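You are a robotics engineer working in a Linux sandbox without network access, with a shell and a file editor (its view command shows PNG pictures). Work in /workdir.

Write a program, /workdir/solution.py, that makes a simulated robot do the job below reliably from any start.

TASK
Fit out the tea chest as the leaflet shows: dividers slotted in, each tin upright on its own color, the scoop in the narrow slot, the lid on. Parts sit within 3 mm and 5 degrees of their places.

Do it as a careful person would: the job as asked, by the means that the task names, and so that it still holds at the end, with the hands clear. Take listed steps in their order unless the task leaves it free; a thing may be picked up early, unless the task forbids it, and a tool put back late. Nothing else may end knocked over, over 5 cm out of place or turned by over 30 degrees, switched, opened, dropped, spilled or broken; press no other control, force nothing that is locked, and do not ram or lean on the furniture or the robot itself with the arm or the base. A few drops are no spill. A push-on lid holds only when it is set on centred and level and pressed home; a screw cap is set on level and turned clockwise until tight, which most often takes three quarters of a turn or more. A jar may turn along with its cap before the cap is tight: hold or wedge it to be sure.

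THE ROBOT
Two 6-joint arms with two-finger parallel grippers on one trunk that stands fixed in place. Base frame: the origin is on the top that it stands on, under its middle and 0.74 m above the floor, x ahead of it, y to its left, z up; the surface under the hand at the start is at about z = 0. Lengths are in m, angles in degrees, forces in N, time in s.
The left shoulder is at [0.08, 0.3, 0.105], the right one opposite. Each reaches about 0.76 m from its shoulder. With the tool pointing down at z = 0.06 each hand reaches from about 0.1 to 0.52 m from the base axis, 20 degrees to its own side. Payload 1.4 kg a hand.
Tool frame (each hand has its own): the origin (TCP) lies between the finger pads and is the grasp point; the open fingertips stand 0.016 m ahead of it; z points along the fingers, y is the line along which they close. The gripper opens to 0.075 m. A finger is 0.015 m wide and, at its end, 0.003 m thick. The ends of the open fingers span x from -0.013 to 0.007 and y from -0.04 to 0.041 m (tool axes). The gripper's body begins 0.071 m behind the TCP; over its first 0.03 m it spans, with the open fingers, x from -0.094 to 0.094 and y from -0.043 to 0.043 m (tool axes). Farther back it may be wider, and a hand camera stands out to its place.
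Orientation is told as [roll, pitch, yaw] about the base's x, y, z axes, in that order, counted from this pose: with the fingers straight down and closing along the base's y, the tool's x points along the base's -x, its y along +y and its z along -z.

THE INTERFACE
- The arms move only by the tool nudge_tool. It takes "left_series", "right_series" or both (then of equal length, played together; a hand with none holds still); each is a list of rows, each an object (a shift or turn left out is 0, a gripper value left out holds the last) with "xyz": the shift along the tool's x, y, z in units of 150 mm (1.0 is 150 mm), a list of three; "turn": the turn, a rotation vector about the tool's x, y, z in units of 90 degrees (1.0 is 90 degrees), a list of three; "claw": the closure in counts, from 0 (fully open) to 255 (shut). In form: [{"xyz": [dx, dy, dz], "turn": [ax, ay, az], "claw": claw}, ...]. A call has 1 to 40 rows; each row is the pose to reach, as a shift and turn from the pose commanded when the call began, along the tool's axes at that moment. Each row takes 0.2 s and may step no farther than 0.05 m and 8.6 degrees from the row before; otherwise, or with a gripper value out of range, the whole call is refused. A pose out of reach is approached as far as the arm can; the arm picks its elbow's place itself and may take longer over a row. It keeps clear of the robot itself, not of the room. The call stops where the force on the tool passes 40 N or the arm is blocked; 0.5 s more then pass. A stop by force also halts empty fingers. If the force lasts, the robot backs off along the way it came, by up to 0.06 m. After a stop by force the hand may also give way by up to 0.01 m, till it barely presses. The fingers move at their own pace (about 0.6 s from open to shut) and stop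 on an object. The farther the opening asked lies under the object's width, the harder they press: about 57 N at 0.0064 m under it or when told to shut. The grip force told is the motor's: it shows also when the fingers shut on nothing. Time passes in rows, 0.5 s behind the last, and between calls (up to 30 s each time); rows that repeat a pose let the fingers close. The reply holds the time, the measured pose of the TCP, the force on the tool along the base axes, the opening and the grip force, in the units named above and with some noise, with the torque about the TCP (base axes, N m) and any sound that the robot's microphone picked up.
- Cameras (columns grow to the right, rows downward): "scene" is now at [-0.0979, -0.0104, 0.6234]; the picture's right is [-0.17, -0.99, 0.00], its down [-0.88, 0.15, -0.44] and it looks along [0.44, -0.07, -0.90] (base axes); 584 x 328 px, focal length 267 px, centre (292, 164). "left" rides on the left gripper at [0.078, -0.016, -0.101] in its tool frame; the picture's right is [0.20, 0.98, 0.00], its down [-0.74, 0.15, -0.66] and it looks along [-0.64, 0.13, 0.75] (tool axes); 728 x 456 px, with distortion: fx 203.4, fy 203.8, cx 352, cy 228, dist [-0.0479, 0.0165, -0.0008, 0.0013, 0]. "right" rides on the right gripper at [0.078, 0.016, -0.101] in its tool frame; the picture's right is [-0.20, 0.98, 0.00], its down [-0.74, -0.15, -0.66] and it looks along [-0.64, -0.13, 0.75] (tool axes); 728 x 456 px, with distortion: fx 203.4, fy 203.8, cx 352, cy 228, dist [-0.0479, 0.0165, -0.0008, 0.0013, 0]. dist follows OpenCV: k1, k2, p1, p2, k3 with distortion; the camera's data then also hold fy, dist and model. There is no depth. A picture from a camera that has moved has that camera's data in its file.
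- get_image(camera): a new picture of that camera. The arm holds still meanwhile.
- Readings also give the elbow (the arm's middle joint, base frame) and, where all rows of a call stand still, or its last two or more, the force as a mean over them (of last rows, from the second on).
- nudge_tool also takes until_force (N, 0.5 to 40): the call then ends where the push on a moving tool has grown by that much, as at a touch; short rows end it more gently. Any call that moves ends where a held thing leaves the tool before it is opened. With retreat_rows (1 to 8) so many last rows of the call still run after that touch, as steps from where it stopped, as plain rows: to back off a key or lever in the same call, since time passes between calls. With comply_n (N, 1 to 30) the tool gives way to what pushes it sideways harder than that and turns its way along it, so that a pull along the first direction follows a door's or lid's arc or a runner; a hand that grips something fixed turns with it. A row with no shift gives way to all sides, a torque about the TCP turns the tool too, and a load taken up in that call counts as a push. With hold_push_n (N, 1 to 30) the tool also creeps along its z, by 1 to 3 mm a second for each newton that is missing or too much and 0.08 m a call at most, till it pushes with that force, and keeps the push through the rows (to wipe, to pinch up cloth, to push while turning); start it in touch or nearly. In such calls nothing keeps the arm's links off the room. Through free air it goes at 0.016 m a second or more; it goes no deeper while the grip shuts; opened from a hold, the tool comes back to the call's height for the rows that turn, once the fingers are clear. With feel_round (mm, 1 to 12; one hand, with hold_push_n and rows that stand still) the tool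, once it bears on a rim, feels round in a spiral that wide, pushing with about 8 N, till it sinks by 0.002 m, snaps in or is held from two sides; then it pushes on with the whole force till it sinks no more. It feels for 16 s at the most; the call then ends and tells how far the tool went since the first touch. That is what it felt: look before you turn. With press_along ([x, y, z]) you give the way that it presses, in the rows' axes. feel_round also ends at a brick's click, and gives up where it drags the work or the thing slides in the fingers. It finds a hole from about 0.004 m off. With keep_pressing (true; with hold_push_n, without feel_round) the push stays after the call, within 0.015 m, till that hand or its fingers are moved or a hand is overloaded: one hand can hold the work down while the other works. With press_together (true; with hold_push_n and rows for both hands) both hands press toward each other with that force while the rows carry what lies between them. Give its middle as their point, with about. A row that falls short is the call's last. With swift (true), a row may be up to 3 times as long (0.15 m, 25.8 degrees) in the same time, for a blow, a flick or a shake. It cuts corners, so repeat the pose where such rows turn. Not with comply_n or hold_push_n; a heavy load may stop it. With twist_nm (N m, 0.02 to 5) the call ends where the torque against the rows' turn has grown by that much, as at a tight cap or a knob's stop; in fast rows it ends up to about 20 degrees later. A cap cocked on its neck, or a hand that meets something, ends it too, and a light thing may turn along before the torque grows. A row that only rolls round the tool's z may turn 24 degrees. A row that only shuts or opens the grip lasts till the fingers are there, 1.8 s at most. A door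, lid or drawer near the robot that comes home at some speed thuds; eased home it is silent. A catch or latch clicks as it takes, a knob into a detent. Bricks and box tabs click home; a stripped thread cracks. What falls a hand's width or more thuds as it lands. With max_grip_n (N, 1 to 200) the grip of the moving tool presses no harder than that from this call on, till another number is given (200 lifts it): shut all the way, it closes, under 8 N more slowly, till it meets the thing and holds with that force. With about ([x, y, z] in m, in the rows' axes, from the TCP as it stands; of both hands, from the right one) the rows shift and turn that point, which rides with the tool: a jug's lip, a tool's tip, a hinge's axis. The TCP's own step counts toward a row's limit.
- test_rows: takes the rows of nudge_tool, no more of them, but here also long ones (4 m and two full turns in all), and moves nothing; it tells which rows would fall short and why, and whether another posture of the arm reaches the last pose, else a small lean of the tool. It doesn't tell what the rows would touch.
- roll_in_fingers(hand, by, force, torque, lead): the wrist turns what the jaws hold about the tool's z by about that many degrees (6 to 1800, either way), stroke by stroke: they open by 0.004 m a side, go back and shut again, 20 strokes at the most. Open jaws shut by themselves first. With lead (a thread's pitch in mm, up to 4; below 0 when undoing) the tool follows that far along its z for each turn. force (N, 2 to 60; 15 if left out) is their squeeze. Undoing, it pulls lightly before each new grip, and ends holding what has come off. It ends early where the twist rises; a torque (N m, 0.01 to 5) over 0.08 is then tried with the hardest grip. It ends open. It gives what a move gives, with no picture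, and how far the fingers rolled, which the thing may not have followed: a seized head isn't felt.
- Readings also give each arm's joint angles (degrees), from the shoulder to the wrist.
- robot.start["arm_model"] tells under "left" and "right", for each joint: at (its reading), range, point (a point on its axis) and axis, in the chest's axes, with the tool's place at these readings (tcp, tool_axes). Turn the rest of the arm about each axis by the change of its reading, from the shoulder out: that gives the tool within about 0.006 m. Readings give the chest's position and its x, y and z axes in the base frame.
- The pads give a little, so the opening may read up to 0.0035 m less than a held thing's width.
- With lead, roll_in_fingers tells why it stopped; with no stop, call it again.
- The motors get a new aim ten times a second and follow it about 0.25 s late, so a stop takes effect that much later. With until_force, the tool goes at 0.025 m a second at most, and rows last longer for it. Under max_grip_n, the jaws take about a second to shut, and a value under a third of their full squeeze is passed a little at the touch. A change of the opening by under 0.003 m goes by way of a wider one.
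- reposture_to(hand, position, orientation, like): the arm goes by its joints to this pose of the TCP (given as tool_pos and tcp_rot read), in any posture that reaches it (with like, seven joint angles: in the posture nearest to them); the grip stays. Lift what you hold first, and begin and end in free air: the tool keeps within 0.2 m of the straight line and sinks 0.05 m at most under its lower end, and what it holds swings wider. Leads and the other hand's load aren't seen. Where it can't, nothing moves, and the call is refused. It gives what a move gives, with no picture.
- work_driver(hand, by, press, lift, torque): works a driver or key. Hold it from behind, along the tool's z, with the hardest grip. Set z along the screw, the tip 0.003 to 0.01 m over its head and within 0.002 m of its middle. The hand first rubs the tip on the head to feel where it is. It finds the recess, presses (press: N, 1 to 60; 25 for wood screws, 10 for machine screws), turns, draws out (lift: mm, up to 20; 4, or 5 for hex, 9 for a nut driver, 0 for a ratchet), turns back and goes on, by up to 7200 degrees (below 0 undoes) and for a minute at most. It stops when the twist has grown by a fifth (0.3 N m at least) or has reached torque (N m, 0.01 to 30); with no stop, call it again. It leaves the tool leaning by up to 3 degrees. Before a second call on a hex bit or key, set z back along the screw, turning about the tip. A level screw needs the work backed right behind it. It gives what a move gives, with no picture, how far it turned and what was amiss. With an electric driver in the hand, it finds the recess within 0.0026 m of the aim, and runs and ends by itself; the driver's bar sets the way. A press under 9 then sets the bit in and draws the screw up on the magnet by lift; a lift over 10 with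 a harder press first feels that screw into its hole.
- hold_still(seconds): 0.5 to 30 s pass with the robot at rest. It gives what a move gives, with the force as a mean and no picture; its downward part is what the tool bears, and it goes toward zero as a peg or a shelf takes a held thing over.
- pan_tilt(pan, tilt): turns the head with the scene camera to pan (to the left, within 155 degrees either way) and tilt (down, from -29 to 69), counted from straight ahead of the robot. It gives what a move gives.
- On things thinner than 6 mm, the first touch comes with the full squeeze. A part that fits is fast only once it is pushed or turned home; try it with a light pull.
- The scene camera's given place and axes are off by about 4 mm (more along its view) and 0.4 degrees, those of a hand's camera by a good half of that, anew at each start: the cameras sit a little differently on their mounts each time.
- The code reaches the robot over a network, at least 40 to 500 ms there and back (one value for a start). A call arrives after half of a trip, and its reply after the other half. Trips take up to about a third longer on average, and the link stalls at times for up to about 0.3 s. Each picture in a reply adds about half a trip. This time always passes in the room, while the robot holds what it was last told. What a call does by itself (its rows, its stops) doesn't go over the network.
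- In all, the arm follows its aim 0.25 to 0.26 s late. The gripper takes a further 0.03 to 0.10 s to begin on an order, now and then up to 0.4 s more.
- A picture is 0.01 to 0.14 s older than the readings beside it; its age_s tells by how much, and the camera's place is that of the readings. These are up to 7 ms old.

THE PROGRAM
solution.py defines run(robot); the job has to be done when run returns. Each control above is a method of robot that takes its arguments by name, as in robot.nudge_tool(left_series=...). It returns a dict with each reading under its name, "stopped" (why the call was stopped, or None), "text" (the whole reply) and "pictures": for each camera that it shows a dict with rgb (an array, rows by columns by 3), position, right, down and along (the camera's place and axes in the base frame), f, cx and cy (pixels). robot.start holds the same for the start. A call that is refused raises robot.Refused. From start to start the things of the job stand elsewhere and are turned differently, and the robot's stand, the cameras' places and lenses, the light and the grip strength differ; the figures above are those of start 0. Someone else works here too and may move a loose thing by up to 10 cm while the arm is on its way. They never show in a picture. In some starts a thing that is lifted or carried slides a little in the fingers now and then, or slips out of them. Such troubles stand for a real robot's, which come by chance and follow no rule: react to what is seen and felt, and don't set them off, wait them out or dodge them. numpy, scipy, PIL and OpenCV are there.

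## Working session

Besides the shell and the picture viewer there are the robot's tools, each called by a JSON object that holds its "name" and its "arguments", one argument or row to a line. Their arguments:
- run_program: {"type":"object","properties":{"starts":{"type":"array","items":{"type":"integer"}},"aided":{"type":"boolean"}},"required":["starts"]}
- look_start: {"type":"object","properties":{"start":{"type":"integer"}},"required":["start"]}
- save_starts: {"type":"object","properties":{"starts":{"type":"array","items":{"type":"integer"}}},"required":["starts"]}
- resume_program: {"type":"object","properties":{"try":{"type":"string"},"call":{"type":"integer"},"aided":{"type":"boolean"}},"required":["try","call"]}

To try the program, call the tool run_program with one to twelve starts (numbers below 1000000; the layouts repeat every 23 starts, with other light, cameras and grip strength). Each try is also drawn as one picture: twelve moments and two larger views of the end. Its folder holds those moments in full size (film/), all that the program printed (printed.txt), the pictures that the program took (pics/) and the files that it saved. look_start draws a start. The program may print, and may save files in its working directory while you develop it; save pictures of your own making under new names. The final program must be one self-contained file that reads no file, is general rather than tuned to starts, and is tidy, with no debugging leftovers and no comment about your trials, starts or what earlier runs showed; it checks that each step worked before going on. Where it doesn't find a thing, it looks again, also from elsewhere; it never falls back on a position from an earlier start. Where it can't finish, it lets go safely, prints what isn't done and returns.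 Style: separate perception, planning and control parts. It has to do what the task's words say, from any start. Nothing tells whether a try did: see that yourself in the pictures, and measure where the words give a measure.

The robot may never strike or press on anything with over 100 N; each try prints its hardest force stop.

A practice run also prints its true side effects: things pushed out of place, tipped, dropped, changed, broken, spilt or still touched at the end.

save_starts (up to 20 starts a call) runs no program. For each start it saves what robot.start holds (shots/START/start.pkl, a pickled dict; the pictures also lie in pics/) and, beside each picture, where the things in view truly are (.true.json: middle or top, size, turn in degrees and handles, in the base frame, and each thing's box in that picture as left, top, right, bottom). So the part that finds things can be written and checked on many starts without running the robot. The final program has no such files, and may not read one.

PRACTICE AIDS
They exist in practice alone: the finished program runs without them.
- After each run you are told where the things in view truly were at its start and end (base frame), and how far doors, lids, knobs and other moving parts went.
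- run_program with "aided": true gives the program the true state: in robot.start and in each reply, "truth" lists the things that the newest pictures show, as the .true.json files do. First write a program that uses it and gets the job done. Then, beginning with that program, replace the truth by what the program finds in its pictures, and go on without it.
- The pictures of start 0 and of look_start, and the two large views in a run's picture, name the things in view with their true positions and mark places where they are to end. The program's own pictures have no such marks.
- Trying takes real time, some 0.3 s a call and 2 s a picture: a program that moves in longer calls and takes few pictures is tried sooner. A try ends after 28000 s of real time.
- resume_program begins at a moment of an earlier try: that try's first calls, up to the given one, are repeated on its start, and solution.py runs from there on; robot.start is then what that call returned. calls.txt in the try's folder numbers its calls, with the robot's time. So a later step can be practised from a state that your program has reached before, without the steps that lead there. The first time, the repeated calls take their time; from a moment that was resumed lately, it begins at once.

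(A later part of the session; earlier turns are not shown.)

```bash
cd /workdir/runs; awk '/^== second/{p=1} /^== blue/{p=0} p' 047_start205/trace.txt | grep -E "END|ends|plan|seat|SETBACK|PLACED|sink|width" | cut -c1-150; grep -E "^==|path merit|seat|plan" 047_start204/trace.txt | sed 's/1000, //g' | cut -c1-220
```

```text
  plan second short divider -1  2.99
  width 0.0041 held vs plan [ 1.3 -2.   6.4] [-2.  -0.3  0.3] [ 47. -11. 133.  48.  -8. -47.]
  plan second short divider -1  0.95
  seat [ 72.  31.  83.  58.  -8. -54.]
   END REV 11 pitch -11.7
   ends [11.4 -2.  -3.9] [12.7 -2.8 13. ] roll 1.3 chest [227.2 117. ]
   END REV 11 pitch -11.7
   ends [ 9.8 -2.7 -5.7] [11.1 -3.5 11.2] roll 0.9 chest [226.1 117.4]
   END cam 26 pitch -11.7
   ends [11.  -2.2 -7.8] [12.2 -1.4  8.6] roll -0.4 chest [226.8 117.9]
   END REV 12 pitch -11.7
   ends [14.4  0.7 -0.4] [14.4 -1.2 -1.8] roll 0.4 chest [225.9 118.7]
   END cam 17 pitch -2.1
   ends [ 9.5 -4.1 -7.2] [10.8 -3.5 10. ] roll -0.6 chest [226.1 118.7]
   END cam 17 pitch -2.1
   ends [ 6.1 -2.5 -6.9] [ 7.5 -1.7 10.7] roll -0.3 chest [226.6 118.9]
   END cam 17 pitch -2.1
   ends [ 9.4 -4.1 -6.8] [10.6 -3.1 10. ] roll -0.7 chest [225.3 119.4]
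   END cam 17 pitch -2.1
   ends [ 5.8 -2.7 -7.4] [ 7.2 -2.1 10. ] roll -0.3 chest [226.5 119.3]
   END cam 17 pitch -2.1
   ends [ 9.8 -5.2 -7.8] [11.1 -4.7  9.2] roll -0.7 chest [225.3 120. ]
  SETBACK the second short divider doesn't go in
  plan second short divider 1  0.68
  width 0.0041 held vs plan [-0.4 -0.2 -1.7] [-0.2 -0.6  0.3] [-78.  44.  65.  63.   8.  43.]
  plan second short divider 1  0.4
  seat [-54.   5. 120.  44.   0.  -1.]
   END REV 20 pitch -11.4
   ends [-1.8 -0.2 -7.2] [ 0.2  0.4 13.9] roll -0.1 chest [228.1 118.3]
   ends [-0.4 -1.3 -6.6] [-0.4  0.7 -4.5] roll -0.2 chest [227.4 118.5]
   sink 12 [-1.05 -0.66  1.61] [-0.29  0.28 -0.62] top 1.9 chest [227.7 119. ] -144.0
   sink 2 [-1.16 -0.66  3.  ] [-0.28  0.08 -0.56] top 3.1 chest [228.1 119. ] -143.9
  PLACED [-0.62 -0.3   0.05] [-0.2   0.   -0.27]
== long divider
  plan long divider -1  0.78
  width 0.0042 held vs plan [ 0.5 -0.2  0.6] [-0.2 -0.2  0.1] [-65.  12. 111.  57.  -0.  49.]
  plan long divider -1  1.51
  seat [  1. -11. 134.  57.   0.   5.]
== first short divider
  plan first short divider -1  1.58
  width 0.0042 held vs plan [ 0.7 -0.3 -1.1] [-0.3 -0.5 -0. ] [-72.  10. 112.  57.   1.  42.]
  plan first short divider -1  0.36
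  seat [ 26. -24. 143.  61.   1. -60.]
== second short divider
  plan second short divider -1  1.35
  width 0.0042 held vs plan [-0.3 -0.1  0.5] [0.2 0.  0.1] [-77.   5. 118.  56.   1.  38.]
  plan second short divider -1  0.14
  seat [ 18. -12. 135.  57.  -0. -68.]
== blue tin
  plan blue tin -1  0.85
  width 0.0454 held vs plan [-1.2 -0.3  1.1] [-0.6  0.2 -0. ] [41. 20. 96. 64. -0. -4.]
  plan blue tin -1  0.29
  seat [ 10.  -1. 118.  62.   1. -16.]
== green tin
  plan green tin 1 relay 6.58
  width 0.0454 held vs plan [ 1.6  0.2 -1.4] [-0.2 -0.5 -0.2] [-28.  46.  63.  30.  11.  13.]
  plan green tin 1 relay 3.46
  plan green tin -1  0.95
  width 0.0454 held vs plan [-0.  -0.3 -0.1] [-0.2 -0.   0. ] [51. 29. 83. 69. -1.  6.]
  plan green tin -1  1.05
  seat [  2. -14. 130.  65.   0.  35.]
== red tin
  plan red tin -1  3.24
  width 0.0454 held vs plan [ 1.6 -0.1 -2.5] [ 0.  -0.4 -0.1] [ 57.  -6. 125.  61.  -1.  -3.]
  plan red tin -1  5.44
  seat [  3. -28. 139.  69.  -0.  36.]
  path merit [9, 1000] [ 57.  -8. 116.  71.  -1.  -3.] [  3. -33. 123.  84.  -0.  36.]
== black tin
  plan black tin -1  0.88
  width 0.0452 held vs plan [ 0.5 -0.3  0.1] [-0.1 -0.2 -0.3] [-12.  24.  91.  66.   1.   4.]
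  plan black tin -1  0.8
  seat [-15.  -2. 119.  63.  -0.  34.]
== purple tin
  plan purple tin -1  1.95
  width 0.0454 held vs plan [-1.4 -0.4  0.9] [-0.6  2.7 -0.4] [ 98. -18. 133.  66.   1. -37.]
  plan purple tin -1  1.83
  seat [-28. -31. 140.  71.  -3. 111.]
  path merit [20, 1009, 1002, 1002, 1002, 1002, 1002, 1002, 1000] [ 98. -19. 124.  76.   1. -37.] [-28. -36. 125.  84.  -3. 111.]
== yellow tin
  plan yellow tin -1  10.89
  width 0.0454 held vs plan [-0.9 -0.1  1.1] [-0.8 -0.5 -0.2] [  39.   40.   67.   71.    6. -111.]
  plan yellow tin -1  11.04
  seat [  8. -25. 138.  72.   4. -33.]
  path merit [3, 1000] [  39.   40.   56.   82.    5. -111.] [  8. -39. 125.  84.   4. -33.]
== scoop
  plan scoop -1  5.03
  width 0.0129 held vs plan [-0.6 -1.   0.3] [ 0.1  0.2 -0.2] [61. 37. 78. 65.  0. 81.]
  plan scoop -1  5.92
  seat [-22.  -8. 133.  55.  -0. -18.]
== lid
  plan lid -1  2.84
  plan lid -1  3.88
  width 0.0228 held vs plan [-1.2 -0.3  0. ] [-0.1 -0.2  0.1] [-43.  40.  64.  54.  -9. -23.]
  plan lid -1  2.72
  seat [-17. -30. 131.  72. -23. -72.]
  path merit [37, 37, 37, 37, 7, 22, 37, 7, 32, 37, 5, 5, 37, 5, 2, 37, 2, 1002, 1031, 1002, 1000] [-43.  42.  52.  65.  -9. -23.] [ 66. -39. 125.  70.   4.   8.]
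  path merit [37, 36, 30, 30, 30, 1030, 1030, 1030, 1009, 1009, 1009, 1009, 1010, 1009, 1000] [ 66. -39. 126.  69.   4.   8.] [-17. -29. 120.  82. -23. -72.]
```

```bash
cd /workdir/runs; awk '/^== second/{p=1} /^== blue/{p=0} p' 047_start205/trace.txt | head -24 | cut -c1-170; echo; awk '/^== lid/{p=1} p' 047_start204/trace.txt | sed 's/1000, //g' | cut -c1-170; cat ../dev/ov.py; cd ../dev; python3 ov.py 047_start200 183,225 2 0.6
```

```text
== second short divider
  plan second short divider -1  2.99
    [065] divider rest r0 sup 0.46 n 132 d [1.2 0.8 7.4] [ 0.8 -4.2 -1. ]
    [065] divider rest r0.04 sup 0.68 n 229 d [-1.5  5.7  0.6] [ 0.4  0.2 -1.3]
    [065] divider rest r0.13 sup 0.68 n 229 d [-1.5  5.7  0.6] [ 0.4  0.2 -1.3]
    [065] second short divider within sup 0.80 n 128 [0.02 0.11 0.02] [ 0.2  0.  -0. ]
    [067] divider rest r0 sup 0.63 n 210 d [-0.2 -0.1 -0. ] [0.2 0.1 0. ]
    [067] second short divider within sup 0.73 n 129 [0.01 0.15 0.04] [ 0.2 -0.  -0. ]
    [070] divider rest r0 sup 0.57 n 125 d [-0.1  0.2 -0.4] [ 0.   0.5 -0.2]
    [070] divider rest r0.01 sup 0.60 n 134 d [-0.4  1.  -8. ] [-1.1  0.2  0.1]
    [070] second short divider within sup 0.58 n 46 [ 0.03 -0.23  0.04] [-0.5 -0.  -0.1]
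  width 0.0041 held vs plan [ 1.3 -2.   6.4] [-2.  -0.3  0.3] [ 47. -11. 133.  48.  -8. -47.]
  plan second short divider -1  0.95
  seat [ 72.  31.  83.  58.  -8. -54.]
    [073] held 0.62 n 49 | 0.61 n 48 [-0.1  0.   0. ] [ 0.  -0.3  0. ] | 0.61 n 48 [-0.2  0.   0. ] [ 0.  -0.4 -0. ]
    [073] chest r0 sup 0.40 n 541 d [-3.6 -0.2  3.5] [-1.2  0.5  0. ]
    [073] chest r0.04 sup 0.78 n 1032 d [-3.6 -2.5  2.7] [0.1 0.5 0.1]
    [075] held 0.57 n 46 | 0.57 n 46 [-0.1  0.   0.1] [ 0.  -0.4 -0. ] | 0.57 n 46 [-0.1 -0.   0.2] [ 0.  -0.3 -0. ]
    [075] chest r0 sup 0.81 n 1016 d [ 0.1 -0.1  1.8] [ 0.  -0.2 -0. ]
   END REV 11 pitch -11.7
    [077] held 0.55 n 44 | 0.57 n 45 [-1.   0.   0.4] [0.  0.1 0. ] | 0.56 n 45 [-0.2 -0.   0.1] [ 0.  -0.5 -0. ]
    [077] chest r0 sup 0.81 n 1015 d [0.6 0.8 1. ] [ 0.2 -0.3 -0. ]
   line [ 4.72 -0.43  8.71] [ 0.05 -8.71 -0.12] top 17.4 chest [226.7 116.6] -143.8
    [079] held 0.56 n 45 | 0.57 n 46 [-0.2  0.   0.1] [ 0.  -0.6  0. ] | 0.58 n 47 [-0.3  0.   0.1] [ 0.  -0.7  0. ]

== lid
  plan lid -1  2.84
    [272] chest r0 sup 0.78 n 377 d [1.  2.2 0.6] [ 0.3 -0.2  0.2]
    [274] lid r0 sup 0.49 n 134 d [-1.3 -0.7  0.5] [0.4 0.6 0.6]
    [274] lid r0.04 sup 0.91 n 253 d [-10.2  -0.7   0.8] [0.6 0.6 0.6]
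  plan lid -1  3.88
    [276] chest r0 sup 0.82 n 308 d [0.4 0.7 1.1] [ 0.3 -0.5 -0.1]
    [278] lid r0 sup 0.93 n 256 d [-0.2  0.3  2.4] [ 0.7  0.5 -0.1]
    [280] lid r0 sup 0.91 n 249 d [-0.1  1.   1.3] [0.8 0.1 0. ]
    [283] lid r0 sup 0.87 n 229 d [-0.9  0.   0.7] [ 0.7 -0.   0.1]
  width 0.0228 held vs plan [-1.2 -0.3  0. ] [-0.1 -0.2  0.1] [-43.  40.  64.  54.  -9. -23.]
  plan lid -1  2.72
  seat [-17. -30. 131.  72. -23. -72.]
  viewpoints [np.float64(0.14), np.float64(0.17), np.float64(0.2)] 19
  path merit [37, 37, 37, 37, 7, 22, 37, 7, 32, 37, 5, 5, 37, 5, 2, 37, 2, 1002, 1031, 1002, 1000] [-43.  42.  52.  65.  -9. -23.] [ 66. -39. 125.  70.   4.   8.]
  check 0.65 100 0.0045
  path merit [37, 36, 30, 30, 30, 1030, 1030, 1030, 1009, 1009, 1009, 1009, 1010, 1009, 1000] [ 66. -39. 126.  69.   4.   8.] [-17. -29. 120.  82. -23. -72.]
    [289] held 0.16 n 44 | 0.90 n 246 [-0.4  0.1  0.1] [-0.1  9.   0.6] | 0.90 n 247 [-0.4  0.1  0.1] [-0.1  9.   0.6]
     MOVED 1
    [291] held 0.90 n 247 | 0.90 n 246 [ 0.1 -0.  -0.1] [-0.  -0.1 -0.1] | 0.90 n 246 [ 0.1 -0.  -0.1] [-0.  -0.1 -0.1]
    [294] held 0.92 n 253 | 0.92 n 255 [ 0.  0. -0.] [-0.  -0.1 -0. ] | 0.92 n 255 [ 0.  0. -0.] [-0.  -0.1 -0. ]
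   hover [-2.28 -3.71  0.99] [ 2.8  -3.01  0.21] top 10.3 chest [ 227.4 -316.2] -3.7
   stage [-3.56 -4.24 10.78] [ 2.99 -2.71 -0.1 ] top 19.9 chest [ 227.4 -316.2] -3.7
   stage [0.45 2.25 8.9 ] [ 2.49 -2.6  -0.13] top 17.0 chest [ 227.4 -316.2] -3.7
   stage [0.18 1.78 3.14] [-0.62  1.04 -0.13] top 5.8 chest [ 227.4 -316.2] -3.7
   stage [-1.42 -0.85 -1.46] [-0.39  0.94 -0.03] top 0.7 chest [ 227.4 -316.2] -3.7
    [302] lid r0 sup 0.92 n 214 d [ 1.  -0.8  0.3] [-0.1 -0.6 -0. ]
    [302] lid r0.01 sup 0.91 n 213 d [ 1.  -0.8  0.3] [-0.1 -0.6 -0. ]
  PLACED [ 0.61  0.48 -0.85] [ 0.55 -0.63 -0.05]
real time 772
import sys,glob,cv2,numpy as np
d=sys.argv[1]; names=sys.argv[2].split(','); cols=int(sys.argv[3]) if len(sys.argv)>3 else 2; sc=float(sys.argv[4]) if len(sys.argv)>4 else .6
crop=[int(x) for x in sys.argv[5].split(',')] if len(sys.argv)>5 else None
ims=[]
for n in names:
    im=cv2.imread(glob.glob(f'/workdir/runs/{d}*/ov/{int(n):03d}.jpg')[0])
    if crop: im=im[crop[1]:crop[3],crop[0]:crop[2]].copy(); cv2.putText(im,n,(4,20),0,.7,(0,255,255),2)
    ims.append(cv2.resize(im,None,fx=sc,fy=sc,interpolation=cv2.INTER_AREA))
while len(ims)%cols: ims.append(ims[0]*0)
cv2.imwrite('/workdir/view/a.png',np.vstack([np.hstack(ims[i:i+cols]) for i in range(0,len(ims),cols)]))
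```

View /workdir/view/a.png

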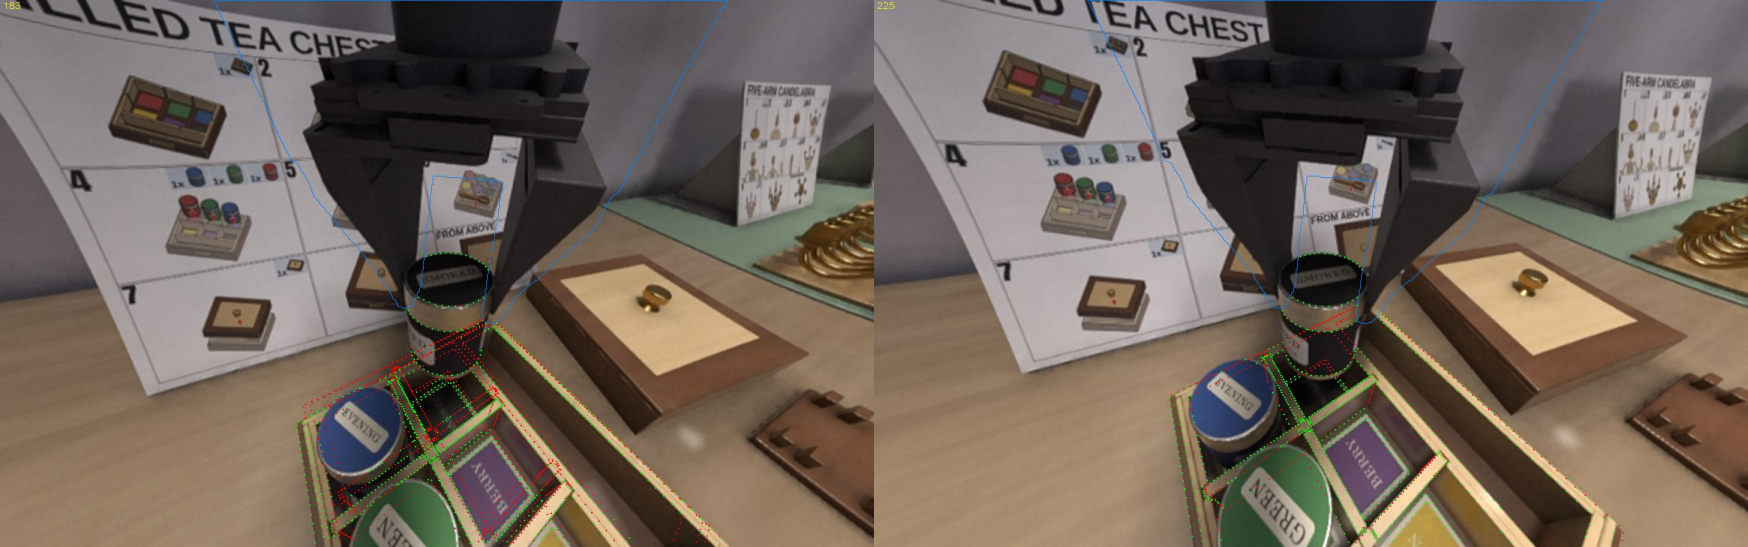

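```bash
cd /workdir/runs; for k in "chest" "divider rest" "lid" "scoop" "tin"; do echo "== $k"; grep -H "$k r0.13" 0{3[6-9],4[0-7]}_*/trace.txt | grep -v fallen | sed -E 's/_start/_/; s/\/trace.txt: +/ /; s/ r0.13//' | awk '{for(i=1;i<=NF;i++) if($i=="sup") print $(i+1), $0}' | sort -n | head -24 | cut -c1-130; done
```

```text
== chest
0.17 037_81 [336] chest sup 0.17 n 8 d [27.2 -7.7  0.2] [ 0.4 -0.1 12.1]
0.17 037_81 [380] chest sup 0.17 n 10 d [27.2 -7.7 -0.1] [-0.3 -0.2 12.1]
0.18 037_81 [402] chest sup 0.18 n 6 d [ 15.2 -19.1  -0.3] [-0.9 -0.2 12.1]
0.18 037_81 [435] chest sup 0.18 n 3 d [-2.8 -8.6  0. ] [ 0.6 -0.6  9. ]
0.19 037_81 [303] chest sup 0.19 n 3 d [ 14.3 -15.1  -2.2] [-0.9  1.  10.2]
0.19 037_81 [424] chest sup 0.19 n 7 d [ 15.2 -19.7  -0.5] [ 0.8 -0.  12.4]
0.20 037_81 [281] chest sup 0.20 n 6 d [14.9 -6.4 -0.7] [-1.3  0.2 10.6]
0.20 037_81 [314] chest sup 0.20 n 5 d [ 14.2 -14.   -1.1] [-0.4  0.7 10.8]
0.20 037_81 [446] chest sup 0.20 n 6 d [ 13.7 -11.4   0.6] [-0.3  0.7 10.7]
0.22 037_81 [468] chest sup 0.22 n 9 d [ 28.3 -20.1  -1.7] [ 1.2 -0.7  2.8]
0.23 037_81 [358] chest sup 0.23 n 7 d [ 13.8 -11.8   0.2] [ 0.3  0.6 11.1]
0.24 037_81 [292] chest sup 0.24 n 6 d [  6.8 -12.6   0. ] [-0.5  0.  11.7]
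0.24 037_81 [347] chest sup 0.24 n 7 d [ 13.5 -10.3  -0.4] [-0.8  0.4 10.9]
0.24 037_81 [391] chest sup 0.24 n 8 d [ 15.  -18.   -1.7] [-0.6  0.  11.3]
0.26 037_81 [479] chest sup 0.26 n 11 d [ 26.5 -22.    0.1] [ 2.2 -0.6  2.9]
0.27 037_81 [325] chest sup 0.27 n 7 d [ 14.  -13.   -1.6] [-0.6  0.7 10.6]
0.27 037_81 [369] chest sup 0.27 n 4 d [ 4.1 -7.9 -0. ] [0.8 0.7 7.1]
0.28 037_81 [413] chest sup 0.28 n 11 d [23.   8.8 -6.2] [-2.2  0.3 15.9]
0.28 037_81 [457] chest sup 0.28 n 5 d [ 14.  -13.3  -3.2] [-2.2  1.1  9.6]
0.36 037_78 [515] chest sup 0.36 n 140 d [-17.   28.2   0.6] [ 4.6  1.  -1.8]
0.37 037_78 [339] chest sup 0.37 n 136 d [-4.9 22.   3.2] [ 4.4 -4.7 -3.3]
0.38 037_78 [372] chest sup 0.38 n 135 d [-5.5 20.2  2.5] [ 2.5 -4.1 -3.2]
0.38 037_78 [438] chest sup 0.38 n 138 d [-4.7 20.2  3.1] [ 2.8 -1.9 -2.7]
0.38 037_78 [471] chest sup 0.38 n 138 d [-4.4 21.7  2.4] [ 3.8 -4.8 -3.1]
== divider rest
0.31 042_126 [194] divider rest sup 0.31 n 207 d [-12.3  -0.1   4.8] [-0.  -0.6  0.2]
0.37 043_177 [113] divider rest sup 0.37 n 168 d [-0.4  4.2 -2.4] [  -0.9    1.4 -173.3]
0.37 043_177 [180] divider rest sup 0.37 n 108 d [ 10.8 141.8  -0.4] [ 1.7 -0.5 84. ]
0.41 043_177 [131] divider rest sup 0.41 n 150 d [15.2  3.4 -0.5] [ 0.8  1.5 -0.5]
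0.42 043_177 [193] divider rest sup 0.42 n 137 d [-1.6 -0.4  1.6] [ 2.7  1.7 -0.9]
0.43 043_165 [179] divider rest sup 0.43 n 128 d [ 6.3 -5.8 -5.2] [   0.4   -1.4 -177.9]
0.44 043_165 [194] divider rest sup 0.44 n 167 d [-2.   0.3  5.7] [ 4.4 -0.9 -0.1]
0.48 043_177 [198] divider rest sup 0.48 n 116 d [ -8.9 122.9   1.7] [-0.7 -0.3 85.2]
0.49 037_76 [040] divider rest sup 0.49 n 301 d [-15.2   3.1   1.6] [-0.4 -0.7 -1.5]
0.49 043_177 [195] divider rest sup 0.49 n 168 d [ 0.1 -0.2  2.3] [ 1.6 -0.3 -0.7]
0.50 043_169 [172] divider rest sup 0.50 n 114 d [ 0.1  0.3 -2. ] [ 0.2  0.5 -0.6]
0.51 042_126 [013] divider rest sup 0.51 n 396 d [31.9  7.2  1.2] [  1.5  -0.  180. ]
0.51 043_165 [192] divider rest sup 0.51 n 191 d [ 0.5  0.5 -2.7] [ 3.4 -2.  -1.2]
0.52 042_133 [162] divider rest sup 0.52 n 220 d [3.9 3.1 3.7] [ -1.4   1.6 178.8]
0.53 042_126 [192] divider rest sup 0.53 n 191 d [47.4  3.4  5.9] [ 0.1 -0.3  0.8]
0.53 042_156 [239] divider rest sup 0.53 n 231 d [5.  3.2 2.5] [ -0.9   2.9 178.8]
0.53 043_177 [128] divider rest sup 0.53 n 240 d [ -1.3 -35.6   6.6] [   0.4   -0.8 -179.9]
0.54 043_165 [207] divider rest sup 0.54 n 208 d [-11.2  -0.8   9.2] [-0.9  0.6 -0.9]
0.55 043_165 [124] divider rest sup 0.55 n 228 d [0.8 2.  3.2] [ 0.4 -0.8  0.4]
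0.55 043_165 [214] divider rest sup 0.55 n 117 d [8.2 0.2 0.2] [ 0.9 -3.   0.6]
0.56 038_91 [043] divider rest sup 0.56 n 165 d [-0.1 -0.4  0.5] [-0.3 -0.5  0.1]
0.56 043_172 [176] divider rest sup 0.56 n 132 d [2.4 0.1 3.7] [-0.1 -1.1 -0.2]
0.57 038_85 [078] divider rest sup 0.57 n 125 d [ 0.4 -0.3  2. ] [-0.8 -0.   0.1]
0.57 038_90 [172] divider rest sup 0.57 n 182 d [ 4.3  5.5 -4.2] [ 6.5  3.3 -1.5]
== lid
0.99 044_184 [268] lid sup 0.99 n 289 d [-73.4  14.8   0.4] [ 0.3  0.6 -2.1]
== scoop
0.69 036_75 [263] scoop sup 0.69 n 106 d [0.5 1.3 6.8] [ 0.7 -0.5 -0.5]
0.97 047_198 [234] scoop sup 0.97 n 139 d [-12.9 -56.    1.9] [-2.8 -1.8 -1.3]
0.99 037_83 [254] scoop sup 0.99 n 131 d [-18.9 -49.1   1.1] [-0.3 -1.7 -1.2]
== tin
0.00 046_184 [026] blue tin sup 0.00 n 0 d [0. 0. 0.] [ 0.  0. -0.]
0.00 046_185 [095] red tin sup 0.00 n 0 d [0. 0. 0.] [0. 0. 0.]
0.00 047_199 [094] blue tin sup 0.00 n 0 d [0. 0. 0.] [0. 0. 0.]
0.06 046_185 [024] blue tin sup 0.06 n 5 d [-17.8  -0.1   6.5] [-0.2 -0.3  0. ]
0.09 046_184 [058] green tin sup 0.09 n 5 d [ -6.4 -59.3  -6.7] [ 0.4  0.8 -1.3]
0.16 046_184 [039] blue tin sup 0.16 n 15 d [-9.6 25.5  6.8] [ 0.2 -2.   0. ]
0.16 046_189 [026] blue tin sup 0.16 n 15 d [-15.3  -8.2   1.8] [2.5 0.  0. ]
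0.23 044_190 [420] black tin sup 0.23 n 21 d [  7.6  -7.  -23.4] [-1.7 -3.9 -0.1]
0.25 046_184 [198] purple tin sup 0.25 n 23 d [51.  71.6 -8.1] [-4.3  6.7  1.4]
0.29 044_190 [448] black tin sup 0.29 n 26 d [  6.7 -15.2 -20.8] [ 1.3 -1.8 -0. ]
0.29 046_185 [035] blue tin sup 0.29 n 12 d [ -5.4  -4.3 -21.8] [ 1.5 -2.5 -0. ]
0.29 046_185 [519] black tin sup 0.29 n 27 d [ -34.8 -108.3    8. ] [-3.7 -1.7  5.9]
0.31 046_184 [152] black tin sup 0.31 n 28 d [ 0.9  2.4 11. ] [-1.3  2.7 -0. ]
0.32 044_190 [195] black tin sup 0.32 n 29 d [ -5.7  -6.5 -21. ] [ 1.8 -0.6 -0. ]
0.32 044_190 [279] black tin sup 0.32 n 29 d [-11.8  -3.1 -20.9] [ 3.4  1.2 -0. ]
0.32 044_190 [335] black tin sup 0.32 n 29 d [ -2.9  -3.7 -18.6] [ 3.9 -2.7 -0.1]
0.33 044_190 [182] black tin sup 0.33 n 31 d [ 22.1 -83.4  -1.1] [4.3 0.6 2.6]
0.33 044_190 [307] black tin sup 0.33 n 30 d [ -5.2  -7.3 -22.5] [ 0.5 -4.3  0. ]
0.33 044_190 [476] black tin sup 0.33 n 30 d [-12.4  -8.8 -20.6] [ 2.   3.5 -0.1]
0.36 044_190 [223] black tin sup 0.36 n 33 d [-11.7  -8.8 -20.6] [ 2.2  2.9 -0. ]
0.36 044_190 [392] black tin sup 0.36 n 33 d [-11.9  -3.5 -21.6] [ 2.5 -0.5  0. ]
0.36 044_190 [504] black tin sup 0.36 n 32 d [ -4.7  -9.2 -21.6] [ 1.6  0.3 -0. ]
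0.38 044_190 [251] black tin sup 0.38 n 35 d [-11.6  -3.7 -21.9] [ 2.2 -1.4 -0. ]
0.47 038_88 [191] black tin sup 0.47 n 43 d [-18.1  74.4  -7.7] [-1.3 -0.1 -0. ]
```

```bash
cd /workdir/dev; python3 ov.py 047_start205 67,70 2 0.6; grep -h "divider" -A0 /dev/null; grep -h "width 0.004" ../runs/04[0-7]_*/trace.txt | sed 's/[][]/ /g' | awk '{d=sqrt($6^2+$7^2+$8^2); printf "%.1f %s %s %s\n", d,$6,$7,$8}' | sort -nr | head; grep -h "width 0.004" ../runs/04[0-7]_*/trace.txt | wc -l;  grep -h "width 0.0[1-9]" ../runs/04[0-7]_*/trace.txt | sed 's/[][]/ /g' | awk '{d=sqrt($6^2+$7^2+$8^2); printf "%.1f %s %s %s w %s\n", d,$6,$7,$8,$2}' | sort -nr | head
```

```text
176.3 -8.9 176. 6.5
6.8 1.3 -2. 6.4
6.7 -6.5 -0.9 1.5
6.4 -6.3 -0.9 0.6
4.5 -0.5 -0.2 -4.5
3.8 2.1 -2.9 -1.4
3.8 -3.6 0.4 -1.
3.7 3.2 0.5 1.7
3.7 -2.3 -0.3 -2.9
3.7 -0.2 -0.2 -3.7
109
5.1 1.5 0.3 4.9 w 0.0452
4.4 3.6 -0. 2.6 w 0.0454
3.7 -0. -0.1 3.7 w 0.0455
3.5 -2.6 0.9 2.1 w 0.0454
3.2 -1.1 -0.2 -3. w 0.0455
3.0 1.6 -0.1 -2.5 w 0.0454
3.0 1. 0.2 2.8 w 0.0456
2.8 2.5 0.4 1.1 w 0.0455
2.6 -2.3 1.1 -0.7 w 0.013
2.6 -1.7 -0.2 -2. w 0.0454
```

View /workdir/view/a.png

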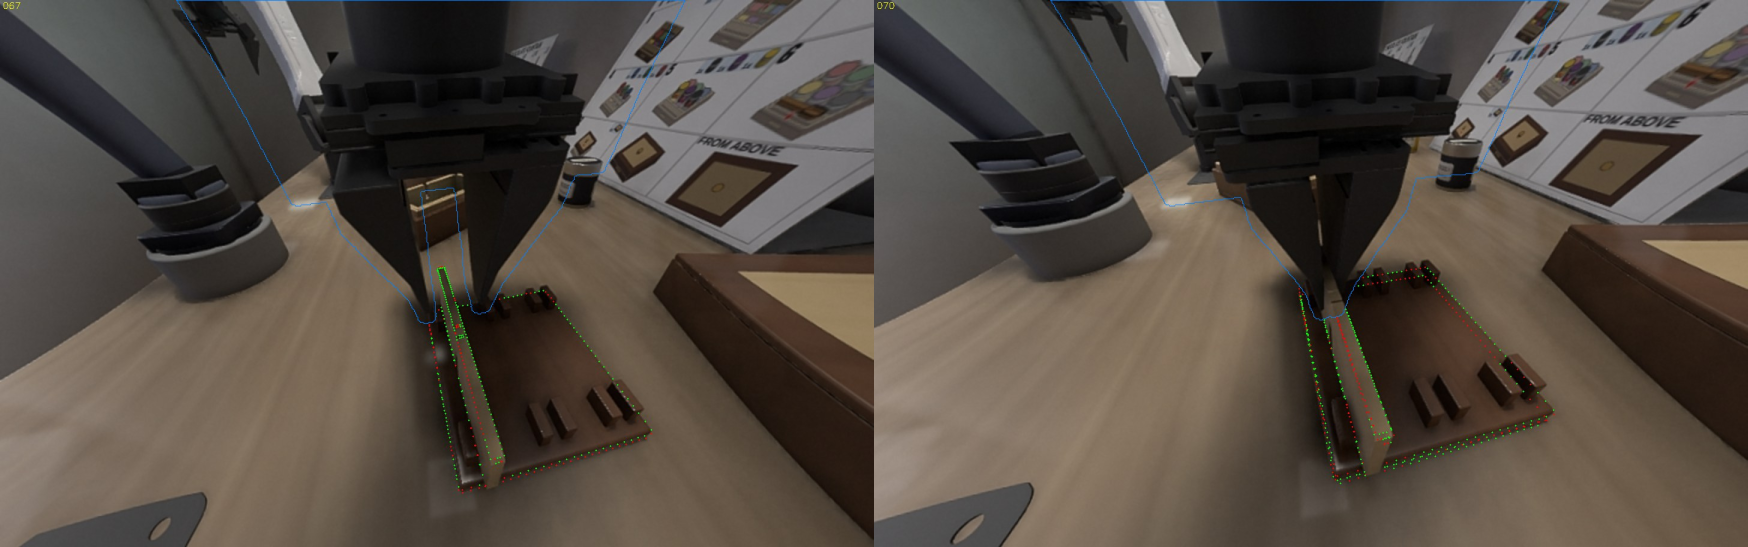

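```bash
cd /workdir/runs; grep -H "chest r0.13" 04[0-7]_*/trace.txt | sed -E 's/_start/_/; s/\/trace.txt: +/ /; s/ r0.13//' | awk '{for(i=1;i<=NF;i++) if($i=="sup") print $(i+1), $0}' | sort -n | head -30 | cut -c1-110; grep -H -B4 "width 0.004" 04[0-7]_*/trace.txt | grep -B4 -E "\[ ?-?6\.[35] +-0.9|176\.|-4\.5\]" | cut -c1-150
```

```text
0.48 044_184 [230] chest sup 0.48 n 505 d [-0.6  1.7 -0.8] [ 0.4  0.2 -0. ]
0.49 044_184 [232] chest sup 0.49 n 513 d [-0.2 -0.2 -0.8] [0.  0.2 0.1]
0.49 044_184 [241] chest sup 0.49 n 503 d [-0.3 -0.6 -0.3] [-0.   0.1 -0.1]
0.50 044_193 [141] chest sup 0.50 n 837 d [-0.3 -0.2  0.1] [-0.1  0.  -0. ]
0.50 044_193 [143] chest sup 0.50 n 799 d [-0.   0.1 -0.3] [-0.1  0.   0. ]
0.52 044_193 [156] chest sup 0.52 n 826 d [ 0.6 -0.4  0.4] [-0.2  0.  -0.1]
0.53 044_193 [139] chest sup 0.53 n 909 d [ 1.5 -0.9  0.6] [-0.2 -0.   0.2]
0.53 044_193 [257] chest sup 0.53 n 738 d [1.4 0.1 0.2] [-0.2  0.5  0.3]
0.53 047_200 [194] chest sup 0.53 n 551 d [-0.8  6.8  0.7] [ 0.1  0.4 -2.8]
0.54 044_185 [167] chest sup 0.54 n 584 d [ 0.7 -0.4  0.3] [0.3 0.1 0. ]
0.54 044_187 [165] chest sup 0.54 n 732 d [ 0.1 -0.4 -0.6] [ 0.1  0.2 -0. ]
0.54 044_187 [167] chest sup 0.54 n 700 d [ 0.1  0.1 -0.6] [0.2 0.2 0. ]
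0.54 044_187 [169] chest sup 0.54 n 684 d [-0.1  0.4 -0.7] [ 0.2  0.2 -0. ]
0.54 044_193 [259] chest sup 0.54 n 688 d [-0.3  0.1  0. ] [-0.1  0.3 -0.1]
0.54 047_188 [224] chest sup 0.54 n 599 d [ 0.2 -4.7  1.6] [ 0.1 -0.4  0.3]
0.54 047_200 [183] chest sup 0.54 n 534 d [-9.2  4.9  0.4] [0.2 0.2 0.5]
0.55 044_184 [234] chest sup 0.55 n 413 d [-0.2  0.1 -0. ] [ 0.1  0.  -0.1]
0.55 044_185 [194] chest sup 0.55 n 535 d [-0.1  0.1 -1. ] [0.1 0.1 0. ]
0.55 044_187 [144] chest sup 0.55 n 694 d [-0.  -0.4  0.1] [-0.1  0.1 -0. ]
0.55 044_187 [146] chest sup 0.55 n 662 d [0.1 0.5 0.4] [0.  0.1 0. ]
0.55 044_187 [178] chest sup 0.55 n 733 d [-0.8  0.  -0.1] [0.1 0.1 0. ]
0.55 044_193 [261] chest sup 0.55 n 644 d [-0.4 -0.3 -0.6] [ 0.   0.2 -0. ]
0.55 044_193 [270] chest sup 0.55 n 738 d [-0.1  1.   0.1] [-0.1  0.3  0.2]
0.55 044_193 [309] chest sup 0.55 n 591 d [2.5 2.7 1.3] [ 0.4 -0.3  0.1]
0.55 044_193 [346] chest sup 0.55 n 609 d [3.3 2.5 1.6] [ 0.5 -0.4  0.3]
0.55 046_185 [611] chest sup 0.55 n 415 d [0.2 0.2 0.9] [ 0.  -0.2  0. ]
0.56 044_184 [194] chest sup 0.56 n 423 d [-0.2 -0.  -0.7] [-0.1  0.2  0.1]
0.56 044_185 [171] chest sup 0.56 n 544 d [ 0.3 -0.3 -0.3] [-0.1 -0.1  0. ]
0.56 044_186 [227] chest sup 0.56 n 602 d [0.9 1.3 0.4] [-0.2 -0.6  0. ]
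0.56 044_187 [142] chest sup 0.56 n 688 d [ 0.1 -0.2 -0.7] [-0.2  0.3  0. ]
042_start123/trace.txt-    [185] divider rest r0 sup 0.92 n 382 d [-0.2 -0.4  5.9] [-0.1  0.  -0.1]
042_start123/trace.txt-    [185] first short divider within sup 0.85 n 149 [-0.01 -0.03  0.07] [-0. -0.  0.]
042_start123/trace.txt-    [188] divider rest r0 sup 0.89 n 299 d [ 0.1 -0.3  3.7] [-0.2  0.1  0. ]
042_start123/trace.txt-    [188] first short divider within sup 0.93 n 69 [0.   0.01 0.09] [ 0. -0. -0.]
042_start123/trace.txt:  width 0.0042 held vs plan [-0.5 -0.2 -4.5] [-0.2 -0.1 -0. ] [ 42. -11. 135.  56.  -0. -44.]
--
042_start159/trace.txt-    [212] long divider r0 sup 0.64 n 63 d [ 0.2 -2.   2.5] [-0.2  0.2 -0.5]
042_start159/trace.txt-    [212] long divider r0.04 sup 0.68 n 57 d [ 7.3 -1.8  4.3] [-0.4  0.3 -0.4]
042_start159/trace.txt-    [212] long divider r0.13 sup 0.68 n 57 d [ 7.3 -1.8  4.3] [-0.4  0.3 -0.4]
042_start159/trace.txt-      free vs standing [-0.2  0.5  4.3] [-0.4  0.3  0. ]
042_start159/trace.txt:  width 0.0041 held vs plan [-6.3 -0.9  0.6] [-0.1  0.2  0.1] [-17.  -3. 130.  48.   4.  44.]
--
043_start165/trace.txt-    [214] divider rest r0 sup 0.49 n 113 d [ 0.9  0.1 -1.9] [1.  0.2 0.4]
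043_start165/trace.txt-    [214] divider rest r0.04 sup 0.55 n 117 d [8.2 0.2 0.2] [ 0.9 -3.   0.6]
043_start165/trace.txt-    [214] divider rest r0.13 sup 0.55 n 117 d [8.2 0.2 0.2] [ 0.9 -3.   0.6]
043_start165/trace.txt-    [214] second short divider within sup 0.53 n 26 [-0.44  0.63  0.08] [ 1.7  0.  -0.6]
043_start165/trace.txt:  width 0.004 held vs plan [-6.5 -0.9  1.5] [-4.4 -2.6  1.7] [-77.  43.  67.  47.  -4. -13.]
--
043_start177/trace.txt-    [198] divider rest r0 sup 0.41 n 92 d [ 1.7  0.8 -0.5] [-1.7 -0.6  0. ]
043_start177/trace.txt-    [198] divider rest r0.04 sup 0.49 n 100 d [8.8 0.6 0.9] [-1.8 -3.1 -0.3]
043_start177/trace.txt-    [198] divider rest r0.13 sup 0.48 n 116 d [ -8.9 122.9   1.7] [-0.7 -0.3 85.2]
043_start177/trace.txt-    [198] second short divider within sup 0.36 n 68 [ 2.05 -0.06  0.05] [-0.4 -0.   0. ]
043_start177/trace.txt:  width 0.0042 held vs plan [ -8.9 176.    6.5] [-32.6   0.5 -78.9] [-73.  46.  61.  50.   6.  18.]
```

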